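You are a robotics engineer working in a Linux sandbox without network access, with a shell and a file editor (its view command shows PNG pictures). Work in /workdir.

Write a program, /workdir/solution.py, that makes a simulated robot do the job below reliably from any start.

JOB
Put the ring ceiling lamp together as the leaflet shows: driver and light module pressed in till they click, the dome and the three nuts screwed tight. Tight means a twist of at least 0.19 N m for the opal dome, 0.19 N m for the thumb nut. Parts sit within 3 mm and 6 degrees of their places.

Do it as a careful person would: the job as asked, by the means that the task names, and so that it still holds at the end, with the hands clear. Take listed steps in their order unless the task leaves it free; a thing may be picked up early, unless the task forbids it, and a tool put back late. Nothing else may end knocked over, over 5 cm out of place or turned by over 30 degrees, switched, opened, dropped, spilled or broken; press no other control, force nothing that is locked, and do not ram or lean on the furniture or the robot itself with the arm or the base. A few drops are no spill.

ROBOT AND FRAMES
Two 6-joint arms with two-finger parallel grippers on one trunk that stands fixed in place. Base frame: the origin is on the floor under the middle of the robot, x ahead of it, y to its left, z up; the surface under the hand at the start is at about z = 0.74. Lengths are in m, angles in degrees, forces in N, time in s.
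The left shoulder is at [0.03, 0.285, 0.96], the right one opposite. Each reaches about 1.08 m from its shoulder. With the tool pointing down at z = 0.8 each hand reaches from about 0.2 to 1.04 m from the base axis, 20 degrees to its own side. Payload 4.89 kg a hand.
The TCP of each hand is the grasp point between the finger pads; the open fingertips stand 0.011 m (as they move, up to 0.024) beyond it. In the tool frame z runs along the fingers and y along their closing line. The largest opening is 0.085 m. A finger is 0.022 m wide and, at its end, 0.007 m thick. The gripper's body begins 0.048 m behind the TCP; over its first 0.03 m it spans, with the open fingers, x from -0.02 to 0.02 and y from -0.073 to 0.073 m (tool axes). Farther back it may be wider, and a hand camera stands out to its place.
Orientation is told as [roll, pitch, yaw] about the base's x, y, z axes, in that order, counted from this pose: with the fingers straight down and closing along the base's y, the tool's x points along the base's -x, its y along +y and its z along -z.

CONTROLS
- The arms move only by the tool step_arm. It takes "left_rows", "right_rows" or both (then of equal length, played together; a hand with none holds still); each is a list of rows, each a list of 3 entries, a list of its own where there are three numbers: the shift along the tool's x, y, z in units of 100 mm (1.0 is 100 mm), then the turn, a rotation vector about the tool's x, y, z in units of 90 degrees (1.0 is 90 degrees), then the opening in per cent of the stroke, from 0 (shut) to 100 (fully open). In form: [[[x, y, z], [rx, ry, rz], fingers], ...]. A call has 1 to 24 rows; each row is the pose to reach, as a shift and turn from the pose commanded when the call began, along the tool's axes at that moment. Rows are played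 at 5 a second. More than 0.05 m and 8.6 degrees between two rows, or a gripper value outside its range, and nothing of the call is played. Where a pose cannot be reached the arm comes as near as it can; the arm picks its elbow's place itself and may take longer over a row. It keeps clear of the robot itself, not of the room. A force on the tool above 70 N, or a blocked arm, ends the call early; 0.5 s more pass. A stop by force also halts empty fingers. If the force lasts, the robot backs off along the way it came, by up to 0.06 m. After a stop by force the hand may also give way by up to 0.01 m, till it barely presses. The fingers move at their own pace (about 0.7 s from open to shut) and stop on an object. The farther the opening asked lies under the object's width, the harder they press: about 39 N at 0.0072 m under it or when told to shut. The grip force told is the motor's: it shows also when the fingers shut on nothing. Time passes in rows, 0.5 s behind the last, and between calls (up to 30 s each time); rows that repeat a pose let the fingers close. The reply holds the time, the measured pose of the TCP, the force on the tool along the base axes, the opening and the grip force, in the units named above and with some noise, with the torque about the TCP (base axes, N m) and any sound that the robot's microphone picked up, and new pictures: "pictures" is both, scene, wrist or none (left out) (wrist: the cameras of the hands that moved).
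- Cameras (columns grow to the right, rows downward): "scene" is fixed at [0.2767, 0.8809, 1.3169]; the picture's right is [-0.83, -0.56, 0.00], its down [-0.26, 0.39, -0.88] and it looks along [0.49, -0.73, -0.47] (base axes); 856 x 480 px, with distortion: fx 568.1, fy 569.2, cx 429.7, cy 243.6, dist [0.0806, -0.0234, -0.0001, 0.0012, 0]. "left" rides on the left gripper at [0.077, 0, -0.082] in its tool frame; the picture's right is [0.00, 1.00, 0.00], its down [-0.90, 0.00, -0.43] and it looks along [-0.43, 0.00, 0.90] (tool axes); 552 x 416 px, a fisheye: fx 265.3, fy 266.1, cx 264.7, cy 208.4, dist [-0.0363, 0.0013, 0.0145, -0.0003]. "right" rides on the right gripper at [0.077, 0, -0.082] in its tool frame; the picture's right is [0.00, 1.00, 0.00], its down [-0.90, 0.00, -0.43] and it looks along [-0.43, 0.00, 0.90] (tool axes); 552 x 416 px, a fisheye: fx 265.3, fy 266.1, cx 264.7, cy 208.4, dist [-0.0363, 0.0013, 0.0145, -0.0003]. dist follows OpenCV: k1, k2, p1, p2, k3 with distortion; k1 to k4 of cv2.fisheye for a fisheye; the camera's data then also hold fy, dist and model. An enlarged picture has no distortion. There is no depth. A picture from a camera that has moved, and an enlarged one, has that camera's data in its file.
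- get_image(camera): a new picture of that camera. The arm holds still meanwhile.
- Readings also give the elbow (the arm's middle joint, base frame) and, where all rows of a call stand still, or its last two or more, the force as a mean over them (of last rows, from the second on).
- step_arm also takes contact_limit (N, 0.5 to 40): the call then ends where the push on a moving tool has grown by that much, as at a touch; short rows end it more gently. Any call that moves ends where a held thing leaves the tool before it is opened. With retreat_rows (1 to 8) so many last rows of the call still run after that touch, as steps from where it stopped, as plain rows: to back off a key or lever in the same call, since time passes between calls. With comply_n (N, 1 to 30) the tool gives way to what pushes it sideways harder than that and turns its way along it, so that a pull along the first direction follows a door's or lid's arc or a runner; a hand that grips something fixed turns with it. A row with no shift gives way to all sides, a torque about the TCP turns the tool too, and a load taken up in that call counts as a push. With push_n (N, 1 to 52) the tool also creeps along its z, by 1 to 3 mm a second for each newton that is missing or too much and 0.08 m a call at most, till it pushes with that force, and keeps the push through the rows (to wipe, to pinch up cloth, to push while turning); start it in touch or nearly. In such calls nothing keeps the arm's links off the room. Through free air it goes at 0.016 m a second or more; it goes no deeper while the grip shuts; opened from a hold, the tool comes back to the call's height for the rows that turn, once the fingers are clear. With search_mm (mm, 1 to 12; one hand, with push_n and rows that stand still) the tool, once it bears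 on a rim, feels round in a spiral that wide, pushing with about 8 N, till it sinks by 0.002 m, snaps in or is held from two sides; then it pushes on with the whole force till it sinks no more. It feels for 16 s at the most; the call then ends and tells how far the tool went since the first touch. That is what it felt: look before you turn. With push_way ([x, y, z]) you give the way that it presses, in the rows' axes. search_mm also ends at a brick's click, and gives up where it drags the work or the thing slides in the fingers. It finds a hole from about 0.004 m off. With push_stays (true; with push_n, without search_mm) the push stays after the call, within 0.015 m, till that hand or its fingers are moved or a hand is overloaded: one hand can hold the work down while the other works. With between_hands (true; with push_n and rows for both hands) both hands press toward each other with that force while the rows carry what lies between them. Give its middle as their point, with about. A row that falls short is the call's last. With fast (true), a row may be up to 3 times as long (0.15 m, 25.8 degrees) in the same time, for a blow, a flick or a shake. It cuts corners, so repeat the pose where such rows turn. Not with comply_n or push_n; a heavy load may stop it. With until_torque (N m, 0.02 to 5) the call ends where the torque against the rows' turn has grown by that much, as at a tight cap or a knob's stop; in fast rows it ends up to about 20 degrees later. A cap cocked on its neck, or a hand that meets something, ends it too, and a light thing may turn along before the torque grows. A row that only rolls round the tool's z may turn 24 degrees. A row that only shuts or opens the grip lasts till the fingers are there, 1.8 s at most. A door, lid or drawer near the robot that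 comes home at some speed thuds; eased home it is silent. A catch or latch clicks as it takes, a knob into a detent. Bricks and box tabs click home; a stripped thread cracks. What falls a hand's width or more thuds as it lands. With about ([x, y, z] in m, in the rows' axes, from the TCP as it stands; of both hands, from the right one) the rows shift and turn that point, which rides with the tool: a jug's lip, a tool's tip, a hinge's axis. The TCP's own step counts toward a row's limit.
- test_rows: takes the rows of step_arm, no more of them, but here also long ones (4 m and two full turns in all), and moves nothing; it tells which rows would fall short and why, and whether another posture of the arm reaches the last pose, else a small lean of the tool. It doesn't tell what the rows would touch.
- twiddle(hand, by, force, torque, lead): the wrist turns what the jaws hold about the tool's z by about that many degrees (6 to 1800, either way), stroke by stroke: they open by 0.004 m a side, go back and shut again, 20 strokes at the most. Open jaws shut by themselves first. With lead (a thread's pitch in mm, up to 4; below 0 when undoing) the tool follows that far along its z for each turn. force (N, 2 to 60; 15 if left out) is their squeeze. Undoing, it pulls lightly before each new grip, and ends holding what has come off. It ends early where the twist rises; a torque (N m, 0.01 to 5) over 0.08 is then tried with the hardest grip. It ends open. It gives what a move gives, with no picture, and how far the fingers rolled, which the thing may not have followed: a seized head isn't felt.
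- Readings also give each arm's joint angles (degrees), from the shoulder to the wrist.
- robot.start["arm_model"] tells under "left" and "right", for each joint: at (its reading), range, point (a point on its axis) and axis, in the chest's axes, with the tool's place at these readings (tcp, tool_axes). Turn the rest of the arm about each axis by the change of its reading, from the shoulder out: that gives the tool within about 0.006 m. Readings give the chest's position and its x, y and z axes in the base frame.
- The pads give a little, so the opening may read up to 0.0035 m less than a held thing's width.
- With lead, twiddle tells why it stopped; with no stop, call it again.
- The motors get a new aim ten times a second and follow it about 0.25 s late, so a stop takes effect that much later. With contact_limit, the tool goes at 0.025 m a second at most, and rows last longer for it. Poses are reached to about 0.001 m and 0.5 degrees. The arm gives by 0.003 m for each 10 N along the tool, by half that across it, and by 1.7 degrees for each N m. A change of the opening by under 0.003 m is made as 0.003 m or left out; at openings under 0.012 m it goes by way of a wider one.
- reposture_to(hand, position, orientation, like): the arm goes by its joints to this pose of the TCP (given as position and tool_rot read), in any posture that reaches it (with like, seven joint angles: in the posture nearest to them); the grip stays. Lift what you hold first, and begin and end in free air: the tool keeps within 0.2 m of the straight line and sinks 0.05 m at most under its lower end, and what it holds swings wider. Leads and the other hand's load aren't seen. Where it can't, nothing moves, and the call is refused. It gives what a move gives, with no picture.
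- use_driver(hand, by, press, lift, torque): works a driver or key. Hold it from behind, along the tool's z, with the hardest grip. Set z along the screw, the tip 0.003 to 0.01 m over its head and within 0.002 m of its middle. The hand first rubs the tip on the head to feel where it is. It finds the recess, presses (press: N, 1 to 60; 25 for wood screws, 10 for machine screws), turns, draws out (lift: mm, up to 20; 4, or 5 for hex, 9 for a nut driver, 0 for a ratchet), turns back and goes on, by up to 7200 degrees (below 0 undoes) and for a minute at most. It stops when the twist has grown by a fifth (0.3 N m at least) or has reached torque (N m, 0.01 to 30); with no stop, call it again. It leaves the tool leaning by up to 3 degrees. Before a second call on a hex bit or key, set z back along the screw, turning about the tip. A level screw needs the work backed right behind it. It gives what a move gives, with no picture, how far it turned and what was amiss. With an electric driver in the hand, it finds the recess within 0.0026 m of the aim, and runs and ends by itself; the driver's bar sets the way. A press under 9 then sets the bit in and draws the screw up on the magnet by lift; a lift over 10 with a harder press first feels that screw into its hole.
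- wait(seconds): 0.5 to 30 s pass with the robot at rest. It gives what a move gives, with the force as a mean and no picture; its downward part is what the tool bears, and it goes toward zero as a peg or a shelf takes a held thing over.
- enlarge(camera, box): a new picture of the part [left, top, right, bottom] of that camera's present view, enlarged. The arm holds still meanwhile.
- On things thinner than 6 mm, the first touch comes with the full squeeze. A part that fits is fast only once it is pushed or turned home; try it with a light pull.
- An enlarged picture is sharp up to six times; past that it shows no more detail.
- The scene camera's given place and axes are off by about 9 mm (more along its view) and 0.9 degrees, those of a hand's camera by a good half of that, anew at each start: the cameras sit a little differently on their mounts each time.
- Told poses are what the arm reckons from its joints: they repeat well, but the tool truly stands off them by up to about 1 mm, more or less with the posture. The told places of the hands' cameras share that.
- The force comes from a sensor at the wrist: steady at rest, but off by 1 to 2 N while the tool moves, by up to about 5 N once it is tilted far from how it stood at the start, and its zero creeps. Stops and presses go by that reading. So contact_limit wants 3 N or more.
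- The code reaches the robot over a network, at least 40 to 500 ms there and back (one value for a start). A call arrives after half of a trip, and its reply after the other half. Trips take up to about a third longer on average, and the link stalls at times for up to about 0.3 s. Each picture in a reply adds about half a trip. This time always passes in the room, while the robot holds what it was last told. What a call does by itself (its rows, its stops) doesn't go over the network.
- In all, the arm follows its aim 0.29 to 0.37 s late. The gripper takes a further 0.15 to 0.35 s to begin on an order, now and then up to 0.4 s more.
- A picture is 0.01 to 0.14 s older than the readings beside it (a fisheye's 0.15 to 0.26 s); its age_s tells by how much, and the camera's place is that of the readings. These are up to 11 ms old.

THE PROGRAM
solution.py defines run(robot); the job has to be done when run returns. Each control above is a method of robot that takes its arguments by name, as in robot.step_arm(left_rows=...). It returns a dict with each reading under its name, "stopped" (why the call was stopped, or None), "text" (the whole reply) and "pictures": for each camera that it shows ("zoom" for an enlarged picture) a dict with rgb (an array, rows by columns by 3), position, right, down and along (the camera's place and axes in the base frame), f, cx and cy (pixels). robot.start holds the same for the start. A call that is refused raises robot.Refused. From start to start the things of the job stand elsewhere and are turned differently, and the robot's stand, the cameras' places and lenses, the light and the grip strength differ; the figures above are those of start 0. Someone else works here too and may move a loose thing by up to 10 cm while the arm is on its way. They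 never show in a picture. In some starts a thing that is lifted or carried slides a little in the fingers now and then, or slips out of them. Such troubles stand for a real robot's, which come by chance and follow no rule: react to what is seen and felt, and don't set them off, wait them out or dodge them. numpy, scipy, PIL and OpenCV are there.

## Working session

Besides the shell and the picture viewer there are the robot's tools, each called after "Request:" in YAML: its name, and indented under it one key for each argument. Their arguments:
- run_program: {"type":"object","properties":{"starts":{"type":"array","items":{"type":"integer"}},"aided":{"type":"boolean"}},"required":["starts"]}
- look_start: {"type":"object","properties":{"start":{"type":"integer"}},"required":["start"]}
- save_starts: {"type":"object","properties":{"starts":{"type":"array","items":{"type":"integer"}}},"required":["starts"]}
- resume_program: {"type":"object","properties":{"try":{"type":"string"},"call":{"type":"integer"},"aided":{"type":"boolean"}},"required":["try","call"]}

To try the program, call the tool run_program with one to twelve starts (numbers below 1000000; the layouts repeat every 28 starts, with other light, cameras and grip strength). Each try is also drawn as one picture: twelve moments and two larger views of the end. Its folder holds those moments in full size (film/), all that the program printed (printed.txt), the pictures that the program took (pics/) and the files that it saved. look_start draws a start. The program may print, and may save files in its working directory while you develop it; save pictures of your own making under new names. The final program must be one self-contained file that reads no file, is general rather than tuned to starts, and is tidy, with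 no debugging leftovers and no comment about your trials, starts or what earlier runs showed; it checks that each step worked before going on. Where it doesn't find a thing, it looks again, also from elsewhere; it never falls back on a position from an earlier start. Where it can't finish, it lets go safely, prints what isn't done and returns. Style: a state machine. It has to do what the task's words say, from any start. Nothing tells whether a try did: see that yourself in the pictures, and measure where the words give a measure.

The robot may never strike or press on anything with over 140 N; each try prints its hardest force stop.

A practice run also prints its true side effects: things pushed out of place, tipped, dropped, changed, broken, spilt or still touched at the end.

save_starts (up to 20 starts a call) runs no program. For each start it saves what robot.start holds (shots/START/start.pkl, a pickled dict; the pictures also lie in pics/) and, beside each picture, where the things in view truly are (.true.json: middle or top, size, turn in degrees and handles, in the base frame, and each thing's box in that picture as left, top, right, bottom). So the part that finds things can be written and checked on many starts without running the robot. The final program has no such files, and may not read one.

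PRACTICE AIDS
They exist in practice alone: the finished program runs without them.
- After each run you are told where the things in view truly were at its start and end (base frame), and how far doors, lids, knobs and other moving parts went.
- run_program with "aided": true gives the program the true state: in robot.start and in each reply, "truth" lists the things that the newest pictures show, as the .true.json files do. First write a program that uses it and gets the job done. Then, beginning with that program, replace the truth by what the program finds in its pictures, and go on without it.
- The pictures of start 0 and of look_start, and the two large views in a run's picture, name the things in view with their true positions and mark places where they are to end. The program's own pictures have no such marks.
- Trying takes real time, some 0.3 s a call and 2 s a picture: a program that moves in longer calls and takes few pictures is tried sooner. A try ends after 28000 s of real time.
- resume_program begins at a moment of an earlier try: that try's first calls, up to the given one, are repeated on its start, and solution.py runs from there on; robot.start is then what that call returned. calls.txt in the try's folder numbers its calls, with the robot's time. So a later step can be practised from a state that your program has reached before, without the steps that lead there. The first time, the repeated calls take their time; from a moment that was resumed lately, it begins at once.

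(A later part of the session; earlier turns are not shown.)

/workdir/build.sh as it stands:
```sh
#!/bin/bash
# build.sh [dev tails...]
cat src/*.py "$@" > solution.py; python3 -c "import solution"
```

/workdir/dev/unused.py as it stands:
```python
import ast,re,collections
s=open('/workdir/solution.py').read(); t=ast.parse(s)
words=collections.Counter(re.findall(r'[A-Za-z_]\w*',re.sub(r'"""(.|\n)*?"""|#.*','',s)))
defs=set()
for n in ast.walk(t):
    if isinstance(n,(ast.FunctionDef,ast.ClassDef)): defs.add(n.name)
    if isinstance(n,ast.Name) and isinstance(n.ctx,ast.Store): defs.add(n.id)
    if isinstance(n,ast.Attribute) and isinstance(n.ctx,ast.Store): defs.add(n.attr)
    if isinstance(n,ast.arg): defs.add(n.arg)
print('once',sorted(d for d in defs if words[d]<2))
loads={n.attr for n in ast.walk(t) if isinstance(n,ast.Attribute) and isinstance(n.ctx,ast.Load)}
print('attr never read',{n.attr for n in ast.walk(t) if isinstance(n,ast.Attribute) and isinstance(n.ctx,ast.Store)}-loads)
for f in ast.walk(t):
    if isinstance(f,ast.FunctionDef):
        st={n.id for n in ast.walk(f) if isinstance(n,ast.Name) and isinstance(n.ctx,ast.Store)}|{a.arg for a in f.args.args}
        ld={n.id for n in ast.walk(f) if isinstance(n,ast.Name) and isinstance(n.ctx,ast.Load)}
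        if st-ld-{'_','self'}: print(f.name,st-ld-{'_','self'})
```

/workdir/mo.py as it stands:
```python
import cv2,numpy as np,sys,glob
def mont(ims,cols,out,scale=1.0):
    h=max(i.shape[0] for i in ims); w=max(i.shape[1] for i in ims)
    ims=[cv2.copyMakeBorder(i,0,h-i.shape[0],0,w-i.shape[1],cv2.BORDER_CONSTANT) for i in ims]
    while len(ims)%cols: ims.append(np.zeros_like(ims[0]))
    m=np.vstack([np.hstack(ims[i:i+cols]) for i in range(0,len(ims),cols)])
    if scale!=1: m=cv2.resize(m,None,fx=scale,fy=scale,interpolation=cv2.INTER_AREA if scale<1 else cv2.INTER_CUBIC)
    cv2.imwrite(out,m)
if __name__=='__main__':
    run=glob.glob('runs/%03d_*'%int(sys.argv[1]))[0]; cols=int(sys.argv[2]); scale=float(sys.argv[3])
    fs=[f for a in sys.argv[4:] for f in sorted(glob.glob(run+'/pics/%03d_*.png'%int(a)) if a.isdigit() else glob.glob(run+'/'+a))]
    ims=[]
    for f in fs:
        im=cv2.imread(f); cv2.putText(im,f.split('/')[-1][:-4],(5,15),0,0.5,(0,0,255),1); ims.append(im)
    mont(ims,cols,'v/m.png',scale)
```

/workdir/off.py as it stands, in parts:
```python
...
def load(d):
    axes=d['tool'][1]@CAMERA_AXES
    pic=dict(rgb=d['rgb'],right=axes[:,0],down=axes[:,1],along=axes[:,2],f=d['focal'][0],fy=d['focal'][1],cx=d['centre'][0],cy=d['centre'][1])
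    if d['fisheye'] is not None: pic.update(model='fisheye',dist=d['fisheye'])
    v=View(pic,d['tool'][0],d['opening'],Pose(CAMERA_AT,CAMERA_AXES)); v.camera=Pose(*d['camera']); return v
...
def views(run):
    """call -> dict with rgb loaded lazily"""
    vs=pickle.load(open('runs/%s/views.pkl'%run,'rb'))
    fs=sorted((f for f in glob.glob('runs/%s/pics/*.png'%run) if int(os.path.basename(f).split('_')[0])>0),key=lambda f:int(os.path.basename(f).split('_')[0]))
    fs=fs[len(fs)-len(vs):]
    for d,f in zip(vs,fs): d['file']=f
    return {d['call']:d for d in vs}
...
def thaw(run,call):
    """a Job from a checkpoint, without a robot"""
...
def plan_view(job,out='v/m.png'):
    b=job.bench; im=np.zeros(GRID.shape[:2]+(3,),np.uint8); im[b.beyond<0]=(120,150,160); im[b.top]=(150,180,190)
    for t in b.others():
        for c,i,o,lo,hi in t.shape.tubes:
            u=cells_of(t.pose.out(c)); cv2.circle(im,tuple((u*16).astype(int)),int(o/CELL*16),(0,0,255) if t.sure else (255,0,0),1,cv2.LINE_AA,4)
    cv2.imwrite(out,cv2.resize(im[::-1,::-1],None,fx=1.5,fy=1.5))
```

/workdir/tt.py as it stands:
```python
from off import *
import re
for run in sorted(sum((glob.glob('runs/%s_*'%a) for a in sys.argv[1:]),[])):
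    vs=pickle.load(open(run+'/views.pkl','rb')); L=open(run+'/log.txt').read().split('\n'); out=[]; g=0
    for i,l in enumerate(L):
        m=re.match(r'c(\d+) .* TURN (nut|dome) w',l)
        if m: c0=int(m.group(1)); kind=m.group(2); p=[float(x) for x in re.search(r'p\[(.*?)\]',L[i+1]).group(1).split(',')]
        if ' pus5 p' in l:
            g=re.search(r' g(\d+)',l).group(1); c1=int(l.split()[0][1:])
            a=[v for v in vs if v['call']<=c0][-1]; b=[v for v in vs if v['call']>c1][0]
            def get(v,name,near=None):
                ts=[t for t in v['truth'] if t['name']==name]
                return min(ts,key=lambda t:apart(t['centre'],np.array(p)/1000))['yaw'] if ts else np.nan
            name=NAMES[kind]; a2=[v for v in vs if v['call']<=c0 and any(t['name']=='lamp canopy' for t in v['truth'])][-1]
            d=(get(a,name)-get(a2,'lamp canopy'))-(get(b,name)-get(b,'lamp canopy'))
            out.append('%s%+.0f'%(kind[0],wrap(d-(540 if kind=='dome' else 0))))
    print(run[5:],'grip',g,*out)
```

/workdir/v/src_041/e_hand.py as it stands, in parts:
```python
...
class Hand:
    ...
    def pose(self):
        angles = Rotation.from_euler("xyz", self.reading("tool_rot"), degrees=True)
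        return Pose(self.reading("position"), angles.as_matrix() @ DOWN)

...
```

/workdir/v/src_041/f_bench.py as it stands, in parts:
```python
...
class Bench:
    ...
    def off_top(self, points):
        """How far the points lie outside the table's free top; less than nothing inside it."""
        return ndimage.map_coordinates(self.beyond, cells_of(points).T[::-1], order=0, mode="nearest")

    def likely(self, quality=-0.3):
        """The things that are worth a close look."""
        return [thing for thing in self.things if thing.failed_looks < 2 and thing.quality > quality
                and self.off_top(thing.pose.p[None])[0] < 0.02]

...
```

```bash
cd /workdir; cat runs/044_start45/log.txt | cut -c1-170 | head -70; python3 - <<'E'
import pickle
V=pickle.load(open('runs/044_start45/views.pkl','rb'))
print(V[0]['call'],[(t['name'],t['centre'],t['tilt']) for t in V[0]['truth']])
E
```

```text
c798 t0 cpu0 LOOK nut w85.3 [nut on its side (919.9 141.0 740.0 l0.0,-0.0 y22.7)]
     f001 pic802 identify nut on its rims (919.6 141.9 739.8 l-0.0,0.0 y-63.5) sh 0.96 n 47 next nut on its side 0.73, nut on its side 0.72, nut 0.52
     f002 pic802 spot nut on its side (919.4 143.7 740.0 l0.0,0.0 y20.2) sh 0.76 n 55
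c802 t1379 cpu3 PICK nut w84.5
     grasp ('left', '(913.6 153.8 768.9 l-34.0,-17.0 y-63.5)', 0.025, True, 'roll -57 stretch 0.695')
     f003 pic807 spot nut on its rims (919.4 141.6 739.6 l-0.0,0.0 y-61.7) sh 1.00 n 72
     f004 pic816 spot_held nut on its rims (918.4 141.4 784.5 l-0.7,2.2 y-60.9) sh 0.86 n 51 held (7.5 -1.0 31.3 l2.3,38.7 y-3.6)
c816 t1404 cpu3 SET_DOWN nut w24.8
     f005 pic820 spot_held nut (879.6 239.9 760.0 l0.2,0.7 y-88.2) sh 0.83 n 53 held (-3.4 -0.5 30.5 l-0.6,-17.9 y-5.1)
     c823 l con4 p[880.0, 234.2, 770.9] F[-1.1, 0.2, 0.9] T[-0.04, -0.18, -0.06] w24.8 g32 row 8: CONTACT 
c825 t1420 cpu4 CHOOSE nut w41.6
c825 t1420 cpu4 LOOK nut w41.6 [nut (880.0 240.0 740.0 l0.0,0.0 y-89.7)]
     f006 pic831 identify nut (879.5 239.4 740.1 l-0.0,0.0 y1.5) sh 0.93 n 72 next nut on its head 0.88, nut on its rims 0.67, nut on its side 0.53
c831 t1429 cpu7 PICK nut w85.3
     grasp ('left', '(879.5 239.4 769.0 l-0.0,0.0 y1.5)', 0.025, True, 'roll 5 stretch 0.731')
     f007 pic834 spot nut (879.0 239.7 740.1 l-0.0,0.0 y1.0) sh 0.96 n 72
     f008 pic840 spot_held nut (879.3 239.0 785.6 l-0.1,0.0 y1.0) sh 0.85 n 39 held (-0.3 -0.3 28.6 l-0.1,-0.1 y0.5)
c840 t1446 cpu7 ALIGN nut w24.8
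     f009 pic844 spot_held nut (653.5 50.4 881.9 l0.1,0.7 y130.9) sh 0.95 n 39 held (-0.5 -0.2 28.9 l-0.1,-0.4 y0.6)
     f010 pic845 spot lamp (714.1 77.6 740.0 l-0.0,-0.0 y-123.3) sh 0.02 n 629
     lamp None
c845 t1454 cpu8 INSPECT nut w24.8
     f011 pic848 spot lamp (718.0 84.9 740.0 l-0.0,-0.0 y-123.3) sh 0.03 n 590
     lamp None
     f012 pic849 spot lamp (823.7 -14.8 740.0 l0.0,0.0 y85.0) sh 0.61 n 238
     lamp (823.7 -14.8 740.0 l0.0,0.0 y-155.0)
     f013 pic852 spot lamp (822.8 -14.5 740.0 l0.0,0.0 y-154.2) sh 0.57 n 629
     lamp (822.9 -14.8 740.0 l0.0,0.0 y-154.0)
c852 t1477 cpu21 ALIGN nut w24.3
c852 t1477 cpu21 SET_DOWN nut w24.3
     f014 pic855 spot_held nut (879.9 199.5 760.1 l-0.3,-0.1 y15.1) sh 0.92 n 37 held (-0.4 -0.3 28.8 l0.1,-0.3 y-0.4)
     c858 l con4 p[879.2, 199.6, 769.4] F[-0.7, -0.1, 1.0] T[0.01, -0.1, -0.01] w24.3 g32 row 8: CONTACT 
c860 t1491 cpu22 CHOOSE nut w41.6
c860 t1491 cpu22 DRAW_LAMP nut w41.6
c865 t1504 cpu22 INSPECT nut w40.0
     f015 pic869 spot lamp (818.3 -17.9 740.0 l-0.0,0.0 y-153.5) sh 0.08 n 665
     lamp None
     f016 pic870 spot lamp (778.6 -4.5 739.9 l0.0,0.0 y-50.1) sh 0.69 n 639
     lamp (778.5 -4.5 740.0 l0.0,0.0 y-170.1)
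     f017 pic873 spot lamp (779.0 -4.2 740.0 l0.0,0.0 y-170.0) sh 0.66 n 666
     lamp (779.0 -4.3 740.0 l0.0,0.0 y-169.9)
c873 t1527 cpu35 CHOOSE nut w84.8
c873 t1527 cpu35 LOOK nut w84.8 [nut (880.0 200.0 740.0 l0.0,0.0 y14.4)]
     f018 pic877 identify nut (879.9 199.2 740.1 l-0.0,0.0 y44.6) sh 0.97 n 72 next nut on its head 1.00, nut on its rims 0.60, nut on its side 0.53
c877 t1531 cpu38 PICK nut w84.8
     grasp ('left', '(879.9 199.2 768.9 l-0.0,0.0 y-0.4)', 0.025, True, 'roll 6 stretch 0.741')
     f019 pic880 spot nut (879.5 199.6 740.1 l-0.0,0.0 y45.5) sh 0.96 n 72
     f020 pic889 spot_held nut (879.4 199.1 785.1 l-0.0,-0.1 y45.4) sh 0.89 n 36 held (-0.4 -0.3 28.5 l0.0,0.2 y-46.3)
c889 t1551 cpu39 ALIGN nut w24.8
     c890 l  p[871.9, 191.6, 909.2] F[-0.9, 0.3, 0.2] T[-0.07, -0.15, 0.0] w0.0 g26 row 5: the held thing left the tool 
c890 t1553 cpu39 RECOVER nut w0.0
c896 t1560 cpu39 INSPECT nut w84.8
     f021 pic899 spot lamp (778.8 -3.9 740.0 l0.0,0.0 y-169.9) sh 0.65 n 662
     lamp (778.8 -3.9 740.0 l0.0,0.0 y-169.9)
     f022 pic899 spot nut (716.3 16.6 841.9 l0.0,-0.0 y-154.8) sh 0.18 n 72
c899 t1564 cpu40 SEARCH nut w84.8
c909 t1580 cpu40 CHOOSE nut w84.8
c909 t1580 cpu40 LOOK nut w84.8 [nut (745.8 -77.8 771.1 l0.0,0.0 y0.0) aside]
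     f023 pic913 identify nut on its side (733.3 -84.8 771.1 l-0.0,-0.0 y62.6) sh 0.62 n 26 next nut on its side 0.52
c913 t1585 cpu43 CHOOSE nut w84.8
c913 t1585 cpu43 LOOK nut w84.8 [nut (745.8 -77.8 771.1 l0.0,0.0 y0.0) aside]
     f024 pic917 identify nut on its side (731.1 -96.4 771.1 l0.0,0.0 y-52.4) sh 0.64 n 22 next nut on its side 0.62
c917 t1591 cpu45 CHOOSE nut w84.8
c917 t1591 cpu45 LOOK nut w84.8 [nut (578.7 157.6 740.0 l0.0,0.0 y0.0)]
     f025 pic921 identify nut (579.9 160.3 740.0 l0.0,0.0 y21.3) sh 0.94 n 72 next nut on its head 0.88, nut on its rims 0.64, nut on its side 0.53
c921 t1598 cpu48 PICK nut w84.8
     grasp ('left', '(579.9 160.3 768.9 l0.0,0.0 y-8.7)', 0.025, True, 'roll 5 stretch 0.470')
     f026 pic924 spot nut (580.3 160.4 740.1 l0.0,0.0 y21.1) sh 0.94 n 72
     f027 pic933 spot_held nut (580.0 160.8 785.1 l0.2,0.5 y20.7) sh 0.89 n 37 held (-0.4 -0.2 28.0 l-0.2,0.1 y-29.2)
c933 t1616 cpu48 ALIGN nut w24.3
801 [('lamp canopy', [0.824, -0.013, 0.796], 0), ('cover plate', [0.823, -0.013, 0.776], 0), ('small light ring', [0.823, -0.013, 0.786], 0), ('large light ring', [0.824, -0.014, 0.834], 1), ('spacer sleeve', [0.758, -0.008, 0.807], 0), ('spacer sleeve', [0.852, -0.072, 0.807], 0), ('spacer sleeve', [0.861, 0.041, 0.807], 0), ('opal dome', [0.823, -0.013, 0.793], 0), ('thumb nut', [0.92, 0.142, 0.752], 57), ('thumb nut', [0.757, -0.084, 0.749], 0), ('thumb nut', [0.581, 0.161, 0.749], 0), ('leaflet', [1.154, 0.101, 0.873], 0)]
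```

```bash
cd /workdir; ./build.sh; python3 dev/unused.py; awk 'length>120' solution.py | head; cp solution.py v/final_b.py; ./build.sh dev/trace.py; rm -f log.txt
```

```text
once ['__iter__', '__matmul__', 'align', 'choose', 'draw_lamp', 'finish', 'give_up', 'inspect', 'look', 'pick', 'press', 'put_down', 'recover', 'regrip', 'release', 'search', 'survey', 'tighten']
attr never read set()
pinches {'final'}
edges {'eye'}
pinches {'final'}
```

Request:
run_program:
  starts: [70,71,72,73,74,75,76,77,78,79,80,81]
  aided: true

```text
start 70: the program ran to its end; ended at 1317 s after 777 calls; force stops 0; side effects: none; picture: runs/045_start70/film.png
truly, at the start (base frame, m): lamp canopy middle [0.712, 0.127, 0.796], turned -3.0 degrees; cover plate middle [0.848, 0.348, 0.748], turned -91.0 degrees; small light ring middle [0.542, 0.439, 0.754], turned -23.0 degrees; large light ring middle [0.758, -0.207, 0.754], turned 180.0 degrees; spacer sleeve middle [0.507, 0.075, 0.753], turned -147.0 degrees; spacer sleeve middle [0.526, 0.126, 0.753], turned 133.0 degrees; spacer sleeve middle [0.909, 0.132, 0.753], turned 95.0 degrees; lamp driver middle [0.496, 0.191, 0.75], turned 8.0 degrees; light module middle [0.562, 0.058, 0.752], turned 152.0 degrees; opal dome middle [0.886, -0.019, 0.76], turned 150.0 degrees; thumb nut middle [0.845, 0.127, 0.749], turned 146.0 degrees; thumb nut middle [0.573, 0.237, 0.749], turned 108.0 degrees; thumb nut middle [0.487, -0.04, 0.749], turned -145.0 degrees
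truly, at the end (base frame, m): lamp canopy middle [0.712, 0.127, 0.796], turned -3.0 degrees; cover plate middle [0.711, 0.126, 0.776], turned -124.0 degrees; small light ring middle [0.712, 0.128, 0.786], turned -123.0 degrees; large light ring middle [0.712, 0.128, 0.834], turned -123.0 degrees; spacer sleeve middle [0.654, 0.097, 0.807], turned -40.0 degrees; spacer sleeve middle [0.767, 0.091, 0.807], turned 115.0 degrees; spacer sleeve middle [0.715, 0.193, 0.807], turned 3.0 degrees; opal dome middle [0.712, 0.127, 0.793], turned 116.0 degrees; thumb nut middle [0.653, 0.097, 0.851], turned -105.0 degrees; thumb nut middle [0.715, 0.193, 0.851], turned -147.0 degrees; thumb nut middle [0.767, 0.091, 0.851], turned 2.0 degrees
done 12 t1317 cpu93 survey2 look16 pick16 lower13 press2 set_do4

start 71: the program ran to its end; ended at 1361 s after 817 calls; force stops 0; side effects: none; picture: runs/045_start71/film.png
truly, at the start (base frame, m): lamp canopy middle [0.852, 0.029, 0.796], turned -96.0 degrees; cover plate middle [0.932, 0.252, 0.748], turned -100.0 degrees; small light ring middle [0.636, 0.335, 0.754], turned -175.0 degrees; large light ring middle [0.851, -0.375, 0.754], turned -50.0 degrees; spacer sleeve middle [0.717, 0.008, 0.753], turned -93.0 degrees; spacer sleeve middle [0.713, -0.037, 0.753], turned -95.0 degrees; spacer sleeve middle [0.626, 0.062, 0.753], turned -4.0 degrees; lamp driver middle [0.918, 0.41, 0.75], turned 167.0 degrees; light module middle [0.561, 0.086, 0.752], turned 113.0 degrees; opal dome middle [0.685, -0.121, 0.76], turned -45.0 degrees; thumb nut middle [0.579, -0.025, 0.749], turned -109.0 degrees; thumb nut middle [1.002, 0.022, 0.749], turned 43.0 degrees; thumb nut middle [0.783, -0.123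, 0.749], turned 135.0 degrees
truly, at the end (base frame, m): lamp canopy middle [0.817, 0.074, 0.796], turned -71.0 degrees; cover plate middle [0.817, 0.073, 0.776], turned -71.0 degrees; small light ring middle [0.817, 0.074, 0.786], turned 169.0 degrees; large light ring middle [0.817, 0.073, 0.834], turned 49.0 degrees; spacer sleeve middle [0.88, 0.095, 0.807], turned -47.0 degrees; spacer sleeve middle [0.767, 0.117, 0.807], turned -109.0 degrees; spacer sleeve middle [0.804, 0.009, 0.807], turned -89.0 degrees; opal dome middle [0.817, 0.074, 0.793], turned -56.0 degrees; thumb nut middle [0.804, 0.009, 0.851], turned 14.0 degrees; thumb nut middle [0.767, 0.117, 0.851], turned 138.0 degrees; thumb nut middle [0.879, 0.095, 0.851], turned -86.0 degrees
done 12 t1361 cpu99 survey2 look17 pick17 set_do5 draw_l1 lower12 press2

start 72: the program ran to its end; ended at 1477 s after 827 calls; force stops 0; side effects: none; picture: runs/045_start72/film.png
truly, at the start (base frame, m): lamp canopy middle [0.739, 0.181, 0.796], turned -89.0 degrees; cover plate middle [0.955, 0.55, 0.748], turned 118.0 degrees; small light ring middle [0.639, 0.551, 0.754], turned -115.0 degrees; large light ring middle [0.703, -0.212, 0.754], turned 176.0 degrees; spacer sleeve middle [0.505, 0.191, 0.753], turned 14.0 degrees; spacer sleeve middle [0.842, 0.353, 0.753], turned 73.0 degrees; spacer sleeve middle [0.944, 0.224, 0.753], turned 115.0 degrees; lamp driver middle [0.65, 0.325, 0.75], turned 157.0 degrees; light module middle [0.577, -0.013, 0.752], turned -43.0 degrees; opal dome middle [0.93, 0.345, 0.76], turned 154.0 degrees; thumb nut middle [0.599, 0.123, 0.749], turned 97.0 degrees; thumb nut middle [0.891, 0.133, 0.749], turned 8.0 degrees; thumb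 nut middle [0.666, 0.008, 0.749], turned 149.0 degrees
truly, at the end (base frame, m): lamp canopy middle [0.74, 0.181, 0.796], turned -89.0 degrees; cover plate middle [0.741, 0.182, 0.776], turned 31.0 degrees; small light ring middle [0.74, 0.182, 0.786], turned -89.0 degrees; large light ring middle [0.741, 0.181, 0.834], turned -89.0 degrees; spacer sleeve middle [0.708, 0.123, 0.807], turned 83.0 degrees; spacer sleeve middle [0.706, 0.237, 0.807], turned 10.0 degrees; spacer sleeve middle [0.806, 0.182, 0.807], turned 114.0 degrees; opal dome middle [0.74, 0.181, 0.793], turned 99.0 degrees; thumb nut middle [0.706, 0.238, 0.851], turned -135.0 degrees; thumb nut middle [0.806, 0.182, 0.851], turned 129.0 degrees; thumb nut middle [0.708, 0.123, 0.851], turned -154.0 degrees
done 12 t1477 cpu99 survey2 look17 pick17 lower13 press2 set_do5 recove1

start 73: the program ran to its end; ended at 1596 s after 795 calls; force stops 0; side effects: none; picture: runs/045_start73/film.png
truly, at the start (base frame, m): lamp canopy middle [0.802, 0.155, 0.796], turned -87.0 degrees; cover plate middle [0.908, 0.391, 0.748], turned -80.0 degrees; small light ring middle [0.716, 0.499, 0.754], turned -118.0 degrees; large light ring middle [0.862, -0.255, 0.754], turned -118.0 degrees; spacer sleeve middle [0.654, 0.316, 0.753], turned 37.0 degrees; spacer sleeve middle [0.628, 0.042, 0.753], turned -13.0 degrees; spacer sleeve middle [0.664, 0.274, 0.753], turned -177.0 degrees; lamp driver middle [0.598, -0.034, 0.75], turned -174.0 degrees; light module middle [0.697, -0.01, 0.752], turned -142.0 degrees; opal dome middle [0.965, 0.048, 0.76], turned -84.0 degrees; thumb nut middle [0.996, 0.136, 0.749], turned -24.0 degrees; thumb nut middle [0.765, 0.008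, 0.749], turned -161.0 degrees; thumb nut middle [0.631, 0.16, 0.749], turned 21.0 degrees
truly, at the end (base frame, m): lamp canopy middle [0.802, 0.154, 0.796], turned -87.0 degrees; cover plate middle [0.802, 0.153, 0.776], turned -88.0 degrees; small light ring middle [0.802, 0.154, 0.786], turned -87.0 degrees; large light ring middle [0.802, 0.154, 0.834], turned -87.0 degrees; spacer sleeve middle [0.766, 0.209, 0.807], turned 39.0 degrees; spacer sleeve middle [0.869, 0.158, 0.807], turned 23.0 degrees; spacer sleeve middle [0.772, 0.095, 0.807], turned -114.0 degrees; opal dome middle [0.802, 0.154, 0.793], turned -141.0 degrees; thumb nut middle [0.772, 0.095, 0.851], turned -126.0 degrees; thumb nut middle [0.868, 0.158, 0.851], turned -1.0 degrees; thumb nut middle [0.766, 0.21, 0.851], turned 140.0 degrees
done 12 t1596 cpu95 survey2 look17 pick17 lower12 press2 set_do5

start 74: the program ran to its end; ended at 1579 s after 879 calls; force stops 0; side effects: none; picture: runs/045_start74/film.png
truly, at the start (base frame, m): lamp canopy middle [0.661, -0.007, 0.796], turned -87.0 degrees; cover plate middle [0.835, 0.192, 0.748], turned -90.0 degrees; small light ring middle [0.609, 0.445, 0.754], turned -111.0 degrees; large light ring middle [0.725, -0.328, 0.754], turned 174.0 degrees; spacer sleeve middle [0.699, 0.245, 0.753], turned 54.0 degrees; spacer sleeve middle [0.634, 0.135, 0.753], turned 101.0 degrees; spacer sleeve middle [0.932, 0.32, 0.753], turned 170.0 degrees; lamp driver middle [0.573, 0.263, 0.75], turned 30.0 degrees; light module middle [0.494, -0.045, 0.752], turned 109.0 degrees; opal dome middle [0.843, -0.016, 0.76], turned 157.0 degrees; thumb nut middle [0.538, 0.165, 0.749], turned -180.0 degrees; thumb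 nut middle [0.688, -0.126, 0.749], turned -3.0 degrees; thumb nut middle [0.868, -0.091, 0.749], turned 145.0 degrees
truly, at the end (base frame, m): lamp canopy middle [0.661, -0.007, 0.796], turned -88.0 degrees; cover plate middle [0.661, -0.008, 0.776], turned -89.0 degrees; small light ring middle [0.661, -0.007, 0.786], turned -88.0 degrees; large light ring middle [0.661, -0.007, 0.834], turned 152.0 degrees; spacer sleeve middle [0.626, 0.049, 0.807], turned 46.0 degrees; spacer sleeve middle [0.728, -0.005, 0.807], turned -166.0 degrees; spacer sleeve middle [0.63, -0.065, 0.807], turned 33.0 degrees; opal dome middle [0.661, -0.007, 0.793], turned 129.0 degrees; thumb nut middle [0.63, -0.065, 0.851], turned -57.0 degrees; thumb nut middle [0.727, -0.004, 0.851], turned 158.0 degrees; thumb nut middle [0.626, 0.049, 0.851], turned -169.0 degrees
done 12 t1579 cpu127 survey2 look23 pick19 recove4 lower12 press2 set_do3

start 75: the program ran to its end; ended at 1210 s after 756 calls; force stops 0; side effects: none; picture: runs/045_start75/film.png
truly, at the start (base frame, m): lamp canopy middle [0.75, 0.1, 0.796], turned -90.0 degrees; cover plate middle [0.887, 0.295, 0.748], turned -97.0 degrees; small light ring middle [0.604, 0.461, 0.754], turned 15.0 degrees; large light ring middle [0.698, -0.33, 0.754], turned 120.0 degrees; spacer sleeve middle [0.966, 0.055, 0.753], turned 30.0 degrees; spacer sleeve middle [0.597, 0.055, 0.753], turned -8.0 degrees; spacer sleeve middle [0.876, 0.48, 0.753], turned 8.0 degrees; lamp driver middle [0.734, 0.244, 0.75], turned -154.0 degrees; light module middle [0.603, 0.147, 0.752], turned -118.0 degrees; opal dome middle [0.585, -0.082, 0.76], turned 75.0 degrees; thumb nut middle [0.912, 0.108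, 0.749], turned 71.0 degrees; thumb nut middle [0.53, 0.091, 0.749], turned 2.0 degrees; thumb nut middle [0.771, -0.075, 0.749], turned 124.0 degrees
truly, at the end (base frame, m): lamp canopy middle [0.75, 0.1, 0.796], turned -90.0 degrees; cover plate middle [0.75, 0.099, 0.776], turned -91.0 degrees; small light ring middle [0.75, 0.1, 0.786], turned 30.0 degrees; large light ring middle [0.75, 0.1, 0.834], turned 150.0 degrees; spacer sleeve middle [0.816, 0.1, 0.807], turned 22.0 degrees; spacer sleeve middle [0.717, 0.157, 0.807], turned -52.0 degrees; spacer sleeve middle [0.717, 0.042, 0.807], turned 52.0 degrees; opal dome middle [0.75, 0.1, 0.793], turned 45.0 degrees; thumb nut middle [0.816, 0.1, 0.851], turned -148.0 degrees; thumb nut middle [0.717, 0.043, 0.851], turned 128.0 degrees; thumb nut middle [0.717, 0.157, 0.851], turned -92.0 degrees
done 12 t1210 cpu92 survey2 look16 pick16 lower12 press2 set_do3

start 76: the program ran to its end; ended at 832 s after 473 calls; force stops 0; side effects: none; picture: runs/045_start76/film.png
truly, at the start (base frame, m): lamp canopy middle [0.729, 0.157, 0.796], turned -89.0 degrees; cover plate middle [0.89, 0.372, 0.748], turned -84.0 degrees; small light ring middle [0.587, 0.488, 0.754], turned 36.0 degrees; large light ring middle [0.752, -0.208, 0.754], turned -169.0 degrees; spacer sleeve middle [0.695, 0.281, 0.753], turned -9.0 degrees; spacer sleeve middle [0.847, 0.115, 0.753], turned 7.0 degrees; spacer sleeve middle [0.571, 0.298, 0.753], turned 166.0 degrees; lamp driver middle [0.893, 0.164, 0.75], turned 170.0 degrees; light module middle [0.52, 0.168, 0.752], turned -78.0 degrees; opal dome middle [0.841, 0.003, 0.76], turned 33.0 degrees; thumb nut middle [0.536, 0.226,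 0.749], turned -138.0 degrees; thumb nut middle [0.453, 0.149, 0.749], turned 44.0 degrees; thumb nut middle [0.739, 0.031, 0.749], turned 59.0 degrees
truly, at the end (base frame, m): lamp canopy middle [0.729, 0.157, 0.796], turned -89.0 degrees; cover plate middle [0.88, 0.399, 0.748], turned -84.0 degrees; small light ring middle [0.587, 0.488, 0.754], turned 36.0 degrees; large light ring middle [0.752, -0.208, 0.754], turned -169.0 degrees; spacer sleeve middle [0.695, 0.281, 0.753], turned -9.0 degrees; spacer sleeve middle [0.66, -0.04, 0.753], turned -23.0 degrees; spacer sleeve middle [0.571, 0.298, 0.753], turned 166.0 degrees; lamp driver middle [0.893, 0.164, 0.75], turned 170.0 degrees; light module middle [0.52, 0.168, 0.752], turned -78.0 degrees; opal dome middle [0.58, -0.081, 0.76], turned 33.0 degrees; thumb nut middle [0.536, 0.226, 0.749], turned -138.0 degrees; thumb nut middle [0.453, 0.149, 0.749], turned 44.0 degrees; thumb nut middle [0.739, 0.031, 0.749], turned 59.0 degrees
Not done: driver, cover plate, light module, dome, small ring, sleeve, sleeve, sleeve, large ring, nut, nut, nut
done 0 t832 cpu138 survey2 look30 pick30 set_do14

start 77: the program ran to its end; ended at 1254 s after 729 calls; force stops 0; side effects: none; picture: runs/045_start77/film.png
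truly, at the start (base frame, m): lamp canopy middle [0.736, 0.131, 0.796], turned -93.0 degrees; cover plate middle [0.924, 0.453, 0.748], turned -126.0 degrees; small light ring middle [0.579, 0.434, 0.754], turned 63.0 degrees; large light ring middle [0.774, -0.192, 0.754], turned 92.0 degrees; spacer sleeve middle [0.573, 0.011, 0.753], turned -71.0 degrees; spacer sleeve middle [0.596, 0.232, 0.753], turned 149.0 degrees; spacer sleeve middle [0.859, 0.049, 0.753], turned -67.0 degrees; lamp driver middle [0.576, 0.127, 0.75], turned 72.0 degrees; light module middle [0.828, -0.01, 0.752], turned -69.0 degrees; opal dome middle [0.889, 0.196, 0.76], turned -160.0 degrees; thumb nut middle [0.794, 0.297, 0.749], turned 165.0 degrees; thumb nut middle [0.942, 0.292, 0.749], turned -9.0 degrees; thumb nut middle [0.959, 0.139, 0.749], turned -121.0 degrees
truly, at the end (base frame, m): lamp canopy middle [0.736, 0.131, 0.796], turned -93.0 degrees; cover plate middle [0.736, 0.131, 0.776], turned 146.0 degrees; small light ring middle [0.736, 0.132, 0.786], turned 27.0 degrees; large light ring middle [0.737, 0.13, 0.834], turned 146.0 degrees; spacer sleeve middle [0.701, 0.076, 0.807], turned 16.0 degrees; spacer sleeve middle [0.706, 0.19, 0.807], turned 94.0 degrees; spacer sleeve middle [0.803, 0.127, 0.807], turned -41.0 degrees; opal dome middle [0.737, 0.13, 0.793], turned 140.0 degrees; thumb nut middle [0.802, 0.127, 0.851], turned -112.0 degrees; thumb nut middle [0.707, 0.19, 0.851], turned 70.0 degrees; thumb nut middle [0.7, 0.076, 0.851], turned 5.0 degrees
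done 12 t1254 cpu97 survey2 look15 pick14 lower12 press2 set_do1 circle1

start 78: the program ran to its end; ended at 1595 s after 1002 calls; force stops 0; side effects: none; picture: runs/045_start78/film.png
truly, at the start (base frame, m): lamp canopy middle [0.693, 0.028, 0.796], turned -90.0 degrees; cover plate middle [0.838, 0.423, 0.748], turned -177.0 degrees; small light ring middle [0.555, 0.391, 0.754], turned -45.0 degrees; large light ring middle [0.731, -0.361, 0.754], turned 95.0 degrees; spacer sleeve middle [0.489, 0.039, 0.753], turned 95.0 degrees; spacer sleeve middle [0.588, 0.159, 0.753], turned -72.0 degrees; spacer sleeve middle [0.546, 0.122, 0.753], turned -159.0 degrees; lamp driver middle [0.68, 0.182, 0.75], turned 86.0 degrees; light module middle [0.432, -0.007, 0.752], turned -20.0 degrees; opal dome middle [0.915, 0.005, 0.76], turned 71.0 degrees; thumb nut middle [0.832, 0.023, 0.749], turned -44.0 degrees; thumb nut middle [0.912, 0.085, 0.749], turned 39.0 degrees; thumb nut middle [0.557, -0.069, 0.749], turned 177.0 degrees
truly, at the end (base frame, m): lamp canopy middle [0.693, 0.028, 0.796], turned -90.0 degrees; cover plate middle [0.692, 0.028, 0.776], turned 150.0 degrees; small light ring middle [0.692, 0.029, 0.786], turned -90.0 degrees; large light ring middle [0.692, 0.028, 0.834], turned 150.0 degrees; spacer sleeve middle [0.659, 0.085, 0.807], turned 65.0 degrees; spacer sleeve middle [0.66, -0.029, 0.807], turned 2.0 degrees; spacer sleeve middle [0.758, 0.028, 0.807], turned -158.0 degrees; opal dome middle [0.693, 0.028, 0.793], turned 29.0 degrees; thumb nut middle [0.759, 0.028, 0.851], turned 66.0 degrees; thumb nut middle [0.659, 0.085, 0.851], turned 173.0 degrees; thumb nut middle [0.66, -0.029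, 0.851], turned -174.0 degrees
done 12 t1595 cpu120 survey3 look27 pick25 lower12 press2 set_do8 recove5

start 79: the program ran to its end; ended at 1424 s after 805 calls; force stops 0; side effects: none; picture: runs/045_start79/film.png
truly, at the start (base frame, m): lamp canopy middle [0.656, 0.131, 0.796], turned -93.0 degrees; cover plate middle [0.776, 0.446, 0.748], turned 4.0 degrees; small light ring middle [0.481, 0.426, 0.754], turned 4.0 degrees; large light ring middle [0.546, -0.161, 0.754], turned -73.0 degrees; spacer sleeve middle [0.861, 0.074, 0.753], turned -179.0 degrees; spacer sleeve middle [0.636, 0.304, 0.753], turned 1.0 degrees; spacer sleeve middle [0.853, 0.008, 0.753], turned -178.0 degrees; lamp driver middle [0.784, 0.276, 0.75], turned -45.0 degrees; light module middle [0.517, 0.142, 0.752], turned 111.0 degrees; opal dome middle [0.793, -0.017, 0.76], turned -101.0 degrees; thumb nut middle [0.801, -0.087, 0.749], turned 141.0 degrees; thumb nut middle [0.781, 0.192, 0.749], turned -38.0 degrees; thumb nut middle [0.85, 0.161, 0.749], turned -126.0 degrees
truly, at the end (base frame, m): lamp canopy middle [0.657, 0.132, 0.796], turned -95.0 degrees; cover plate middle [0.657, 0.131, 0.776], turned -95.0 degrees; small light ring middle [0.657, 0.132, 0.786], turned -95.0 degrees; large light ring middle [0.657, 0.132, 0.834], turned 26.0 degrees; spacer sleeve middle [0.629, 0.191, 0.807], turned 139.0 degrees; spacer sleeve middle [0.621, 0.077, 0.807], turned 58.0 degrees; spacer sleeve middle [0.723, 0.127, 0.807], turned -178.0 degrees; opal dome middle [0.657, 0.131, 0.793], turned -135.0 degrees; thumb nut middle [0.62, 0.077, 0.851], turned -104.0 degrees; thumb nut middle [0.629, 0.191, 0.851], turned 93.0 degrees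; thumb nut middle [0.723, 0.126, 0.851], turned 19.0 degrees
done 12 t1424 cpu106 survey2 look18 pick17 lower12 press2 set_do4

start 80: the program ran to its end; ended at 1894 s after 1111 calls; force stops 0; side effects: none; picture: runs/045_start80/film.png
truly, at the start (base frame, m): lamp canopy middle [0.866, -0.039, 0.796], turned -90.0 degrees; cover plate middle [1.024, 0.202, 0.748], turned -94.0 degrees; small light ring middle [0.761, 0.391, 0.754], turned -172.0 degrees; large light ring middle [0.852, -0.461, 0.754], turned -75.0 degrees; spacer sleeve middle [0.748, 0.227, 0.753], turned -143.0 degrees; spacer sleeve middle [0.889, 0.077, 0.753], turned 4.0 degrees; spacer sleeve middle [0.805, 0.202, 0.753], turned -171.0 degrees; lamp driver middle [0.758, -0.184, 0.75], turned 55.0 degrees; light module middle [1.0, -0.014, 0.752], turned -14.0 degrees; opal dome middle [0.853, -0.23, 0.76], turned -86.0 degrees; thumb nut middle [1.002, -0.184, 0.749], turned 169.0 degrees; thumb nut middle [0.75, -0.073, 0.749], turned -89.0 degrees; thumb nut middle [0.68, -0.087, 0.749], turned 55.0 degrees
truly, at the end (base frame, m): lamp canopy middle [0.8, 0.027, 0.796], turned -63.0 degrees; cover plate middle [0.799, 0.027, 0.776], turned 176.0 degrees; small light ring middle [0.8, 0.027, 0.786], turned 177.0 degrees; large light ring middle [0.8, 0.027, 0.834], turned -63.0 degrees; spacer sleeve middle [0.796, -0.039, 0.807], turned 122.0 degrees; spacer sleeve middle [0.859, 0.057, 0.807], turned 48.0 degrees; spacer sleeve middle [0.745, 0.063, 0.807], turned -158.0 degrees; opal dome middle [0.8, 0.027, 0.793], turned -135.0 degrees; thumb nut middle [0.744, 0.063, 0.851], turned 16.0 degrees; thumb nut middle [0.796, -0.039, 0.851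], turned 65.0 degrees; thumb nut middle [0.859, 0.057, 0.851], turned -162.0 degrees
done 12 t1894 cpu143 survey2 look27 pick25 set_do11 draw_l2 recove3 press5 lower12

start 81: the program ran to its end; ended at 1428 s after 821 calls; force stops 0; side effects: none; picture: runs/045_start81/film.png
truly, at the start (base frame, m): lamp canopy middle [0.801, 0.088, 0.796], turned -93.0 degrees; cover plate middle [0.95, 0.299, 0.748], turned -90.0 degrees; small light ring middle [0.651, 0.433, 0.754], turned -87.0 degrees; large light ring middle [0.83, -0.254, 0.754], turned -90.0 degrees; spacer sleeve middle [0.827, 0.378, 0.753], turned -170.0 degrees; spacer sleeve middle [0.812, 0.269, 0.753], turned -10.0 degrees; spacer sleeve middle [0.816, 0.231, 0.753], turned 13.0 degrees; lamp driver middle [0.651, 0.188, 0.75], turned 94.0 degrees; light module middle [0.674, -0.037, 0.752], turned -1.0 degrees; opal dome middle [0.942, -0.012, 0.76], turned -105.0 degrees; thumb nut middle [0.966, 0.145, 0.749], turned -154.0 degrees; thumb nut middle [0.605, 0.098, 0.749], turned 48.0 degrees; thumb nut middle [0.598, -0.027, 0.749], turned 96.0 degrees
truly, at the end (base frame, m): lamp canopy middle [0.801, 0.088, 0.796], turned -93.0 degrees; cover plate middle [0.801, 0.087, 0.776], turned -94.0 degrees; small light ring middle [0.8, 0.088, 0.786], turned 147.0 degrees; large light ring middle [0.801, 0.089, 0.834], turned -93.0 degrees; spacer sleeve middle [0.771, 0.147, 0.807], turned 127.0 degrees; spacer sleeve middle [0.867, 0.084, 0.807], turned 64.0 degrees; spacer sleeve middle [0.765, 0.033, 0.807], turned 161.0 degrees; opal dome middle [0.801, 0.088, 0.793], turned -138.0 degrees; thumb nut middle [0.867, 0.085, 0.851], turned -43.0 degrees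; thumb nut middle [0.771, 0.147, 0.851], turned 170.0 degrees; thumb nut middle [0.765, 0.033, 0.851], turned -122.0 degrees
done 12 t1428 cpu96 survey2 look17 pick17 lower13 press2 set_do5
```

```bash
cd /workdir; python3 tt.py 045; sed -n 8,75p runs/045_start76/log.txt | cut -c1-170
```

```text
045_start70 grip 23 d+1 n+24 n+43 n+25
045_start71 grip 36 d-1 n+31 n+29 n+31
045_start72 grip 26 d-3 n+22 n+23 n+24
045_start73 grip 30 d+1 n+29 n+29 n+29
045_start74 grip 27 d+0 n+27 n+25 n+27
045_start75 grip 30 d-1 n+23 n+23 n+24
045_start76 grip 0
045_start77 grip 39 d-3 n+35 n+33 n+35
045_start78 grip 29 d-3 n+24 n+23 n+24
045_start79 grip 24 d+2 n+24 n+22 n+24
045_start80 grip 27 d+1 n+23 n+23 n+23
045_start81 grip 27 d-1 n+24 n+24 n+25
c35 t73 cpu17 CALIBRATE driver w85.3
     first large ring (750.7 -208.4 741.9 l0.2,-0.1 y70.7) sh 0.92 n 252
     cal [ 2.4  0.4 -2.8] [ 0.21 -0.23 -0.11] large ring (751.6 -207.1 739.9 l-0.0,0.0 y70.6) sh 0.92 n 695
c47 t101 cpu21 CHOOSE driver w85.3
c47 t101 cpu21 LOOK driver w85.3 [driver (893.7 165.3 740.0 l0.0,0.0 y165.0)]
     f007 pic52 identify driver (893.1 164.3 740.2 l0.0,-0.0 y170.0) sh 0.96 n 90 next driver on its head 0.99, dome on its side 0.63, light module on its side 0.63, ligh
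c52 t112 cpu25 PICK driver w85.3
     grasp None
     grasp ('left', '(893.1 164.3 765.5 l0.0,-0.0 y80.0)', 0.066, False, 'roll 89 stretch 0.764')
c52 t112 cpu25 LOOK driver w85.3 [sleeve (846.4 114.2 740.0 l0.0,0.0 y0.0) aside]
     f008 pic56 identify sleeve (847.0 115.2 740.1 l0.0,0.0 y0.1) sh 0.99 n 80 next sleeve on its head 0.85
c56 t120 cpu29 PICK driver w85.3
     grasp ('left', '(847.1 115.2 772.3 l0.0,0.0 y15.1)', 0.018, False, 'roll 28 stretch 0.737')
     f009 pic59 spot sleeve (846.7 114.6 740.2 l0.0,0.1 y0.3) sh 0.99 n 80
     f010 pic69 spot_held sleeve (847.0 115.2 786.0 l-0.2,0.5 y0.3) sh 1.00 n 41 held (-0.8 0.4 31.8 l-0.0,0.0 y14.8)
c69 t142 cpu29 SET_DOWN driver w17.7
     f011 pic72 spot_held sleeve (659.8 -39.5 759.6 l0.1,0.1 y-29.5) sh 1.00 n 41 held (-0.8 0.3 31.9 l-0.0,0.1 y14.8)
     c75 l con4 p[659.0, -39.7, 772.3] F[0.1, 0.0, 0.9] T[-0.02, 0.01, 0.01] w17.7 g28 row 8: CONTACT 
c77 t156 cpu29 CHOOSE driver w33.6
c77 t156 cpu29 LOOK driver w33.6 [driver (893.1 164.3 740.2 l0.0,-0.0 y170.0)]
     f012 pic82 identify driver (892.9 164.4 740.1 l-0.0,0.0 y170.0) sh 0.98 n 90 next driver on its head 1.00, dome on its side 0.64, driver on its side 0.61, driver on 
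c82 t162 cpu34 PICK driver w84.7
     grasp None
     grasp ('left', '(892.9 164.4 765.3 l-0.0,0.0 y80.0)', 0.066, False, 'roll 89 stretch 0.764')
c82 t162 cpu34 LOOK driver w84.7 [cover plate (890.4 374.9 740.0 l0.0,0.0 y0.0) aside]
     f013 pic85 identify cover plate (889.1 372.5 739.6 l0.0,0.0 y35.2) sh 1.00 n 199 next 
c85 t172 cpu35 PICK driver w84.7
     grasp ('left', '(889.1 372.5 764.3 l0.0,0.0 y5.2)', 0.0492, False, 'roll -0 stretch 0.722')
     f014 pic88 spot cover plate (889.7 372.8 739.2 l0.0,0.0 y35.3) sh 1.00 n 200
     f015 pic96 spot_held cover plate (889.7 372.9 785.0 l0.0,0.0 y35.3) sh 0.93 n 154 held (-0.5 0.1 25.0 l-0.0,-0.0 y-30.1)
c96 t188 cpu36 SET_DOWN driver w48.7
     f016 pic99 spot_held cover plate (880.5 399.8 759.6 l0.0,0.2 y35.3) sh 0.75 n 155 held (-0.5 0.0 25.0 l-0.1,0.2 y-30.1)
     c102 l con4 p[879.6, 399.6, 765.1] F[-0.4, -0.2, -1.3] T[-0.05, -0.03, -0.01] w48.7 g27 row 7: CONTACT 
c104 t202 cpu37 CHOOSE driver w65.5
c104 t202 cpu37 LOOK driver w65.5 [driver (892.9 164.4 740.1 l-0.0,0.0 y170.0)]
     f017 pic109 identify driver (893.1 164.4 740.1 l0.0,-0.0 y170.0) sh 0.97 n 90 next driver on its head 0.94, dome on its side 0.64, driver on its side 0.60, light mod
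c109 t208 cpu41 PICK driver w85.3
     grasp None
     grasp ('left', '(893.1 164.4 765.4 l0.0,-0.0 y80.0)', 0.066, False, 'roll 89 stretch 0.764')
c109 t208 cpu42 LOOK driver w85.3 [dome (838.9 -3.4 740.0 l0.0,0.0 y0.0) aside]
     f018 pic113 identify dome (840.8 3.9 740.2 l0.0,0.0 y0.8) sh 1.00 n 90 next 
c113 t217 cpu46 PICK driver w85.3
     grasp ('left', '(840.8 3.9 767.4 l0.0,0.0 y-14.2)', 0.058, False, 'roll 6 stretch 0.777')
     f019 pic116 spot dome (840.4 3.6 740.3 l0.0,0.0 y1.9) sh 1.00 n 90
     f020 pic125 spot_held dome (841.0 4.5 785.7 l-0.4,-0.4 y2.0) sh 1.00 n 62 held (-0.4 0.3 26.3 l0.0,-0.1 y-16.2)
c125 t238 cpu46 SET_DOWN driver w57.1
     f021 pic128 spot_held dome (580.0 -80.9 760.7 l-0.2,0.0 y2.1) sh 1.00 n 62 held (-0.4 0.2 26.3 l0.1,-0.4 y-16.2)
     c132 l con4 p[579.5, -81.0, 767.2] F[0.3, 0.0, 0.8] T[-0.05, 0.0, 0.02] w57.1 g27 row 8: CONTACT 
c134 t254 cpu47 CHOOSE driver w74.5
c134 t254 cpu47 LOOK driver w74.5 [driver (893.1 164.4 740.1 l0.0,-0.0 y170.0)]
     f022 pic139 identify driver (893.0 164.4 740.2 l-0.0,-0.0 y170.0) sh 0.94 n 90 next driver on its head 0.92, light module on its side 0.65, driver on its side 0.58, 
c139 t261 cpu51 PICK driver w85.3
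     grasp None
     grasp ('left', '(893.0 164.4 765.5 l-0.0,-0.0 y80.0)', 0.066, False, 'roll 89 stretch 0.764')
c139 t261 cpu52 LOOK driver w85.3 [cover plate (880.0 400.0 740.0 l0.0,0.0 y35.2) aside]
     f023 pic142 identify cover plate (879.3 399.3 739.6 l0.0,0.0 y35.1) sh 1.00 n 199 next 
c142 t270 cpu53 PICK driver w85.3
     grasp ('left', '(879.3 399.3 764.3 l0.0,0.0 y5.1)', 0.0492, False, 'roll -2 stretch 0.711')
     f024 pic145 spot cover plate (879.5 399.2 739.3 l0.0,0.0 y35.2) sh 1.00 n 200
     f025 pic155 spot_held cover plate (879.9 399.2 783.6 l0.1,0.1 y35.4) sh 0.90 n 154 held (-0.3 0.1 25.1 l0.1,0.4 y-30.4)
c155 t289 cpu53 SET_DOWN driver w48.7
     f026 pic158 spot_held cover plate (880.3 400.0 760.0 l0.1,0.2 y35.3) sh 0.77 n 154 held (-0.3 0.1 25.1 l0.1,0.4 y-30.3)
     c161 l con4 p[880.1, 399.9, 765.2] F[-0.1, 0.2, -1.7] T[-0.08, -0.03, 0.02] w48.7 g28 row 9: CONTACT 
c163 t303 cpu54 CHOOSE driver w65.5
c163 t303 cpu54 LOOK driver w65.5 [driver (893.0 164.4 740.2 l-0.0,-0.0 y170.0)]
     f027 pic168 identify driver (893.1 164.5 740.2 l0.0,-0.0 y170.0) sh 0.93 n 90 next driver on its head 0.96, light module on its side 0.67, dome on its side 0.64, lig
c168 t309 cpu58 PICK driver w85.3
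     grasp None
```

```bash
cd /workdir; sed -n 1,7p runs/045_start76/log.txt | cut -c1-600; ./build.sh dev/common.py; cat > q.py <<'E'
from off import *
job=thaw('045_start76',77); b=job.bench
for t in b.things: print(t.shape.name,t.pose.p.round(3),round(t.quality,2),t.sure,t.failed_looks,b.off_top(t.pose.p[None]).round(3), t in b.likely())
plan_view(job)
E
python3 q.py
```

```text
c0 t0 cpu0 SURVEY driver w85.3
     things small ring(578,484 q1.4) light module(511,156 q0.3) nut(443,143 q0.3) nut(526,219 q0.3) sleeve(561,292 q0.2) cover plate(879,367 q1.5) sleeve(685,274 q0.4) dome(830,-0 q0.3) driver(883,164 q0.4) driver(948,-163 q-0.8) driver(961,174 q-0.5) driver(1106,-273 q-0.7) nut(728,30 q0.4) sleeve(836,114 q0.3) canopy(717,159 q1.4) large ring(744,-205 q1.4) driver(959,30 q-0.6)
c13 t23 cpu3 CALIBRATE driver w85.3
     first canopy (720.5 154.9 737.5 l0.1,0.4 y-89.3) sh 0.86 n 336
     cal [6.1 4.4 2.5] [-0.49 -0.26  0.41] canopy (728.6 156.8 740.0 l0.0,-0.0 y-89.6) sh 0.87 n 987
c23 t51 cpu14 SURVEY driver w85.3
     things small ring(588,489 q1.4) light module(517,162 q0.3) nut(450,151 q0.3) nut(534,225 q0.3) sleeve(569,296 q0.2) cover plate(889,372 q1.5) driver(967,-5 q-0.6) sleeve(693,280 q0.3) dome(840,-0 q0.3) driver(894,165 q0.4) driver(973,174 q-0.6) driver(1111,-292 q-0.7) driver(1124,227 q-0.5) nut(737,31 q0.5) sleeve(847,115 q0.4) large ring(754,-210 q1.4)
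small ring [0.588 0.489 0.74 ] 1.44 False 0 [-0.246] True
light module [0.517 0.162 0.74 ] 0.26 False 0 [-0.194] True
nut [0.45  0.151 0.74 ] 0.26 False 0 [-0.131] True
nut [0.534 0.225 0.74 ] 0.31 False 0 [-0.215] True
sleeve [0.569 0.296 0.74 ] 0.16 False 0 [-0.234] True
driver [ 0.967 -0.005  0.74 ] -0.61 False 0 [-0.008] False
sleeve [0.693 0.28  0.74 ] 0.34 False 0 [-0.31] True
driver [ 1.111 -0.292  0.74 ] -0.7 False 0 [0.021] False
driver [1.124 0.227 0.74 ] -0.55 False 0 [-0.047] False
large ring [ 0.752 -0.207  0.74 ] 1.42 True 0 [-0.198] True
cover plate [0.89  0.375 0.74 ] 1.59 False 0 [-0.256] True
driver [0.966 0.172 0.74 ] -0.44 False 0 [-0.04] False
driver [0.893 0.164 0.74 ] 0.54 True 0 [-0.08] True
dome [ 0.839 -0.003  0.74 ] 0.41 False 0 [-0.116] True
nut [0.736 0.032 0.74 ] 0.54 False 0 [-0.218] True
sleeve [ 0.66 -0.04  0.74] 0.46 True 0 [-0.221] True
```

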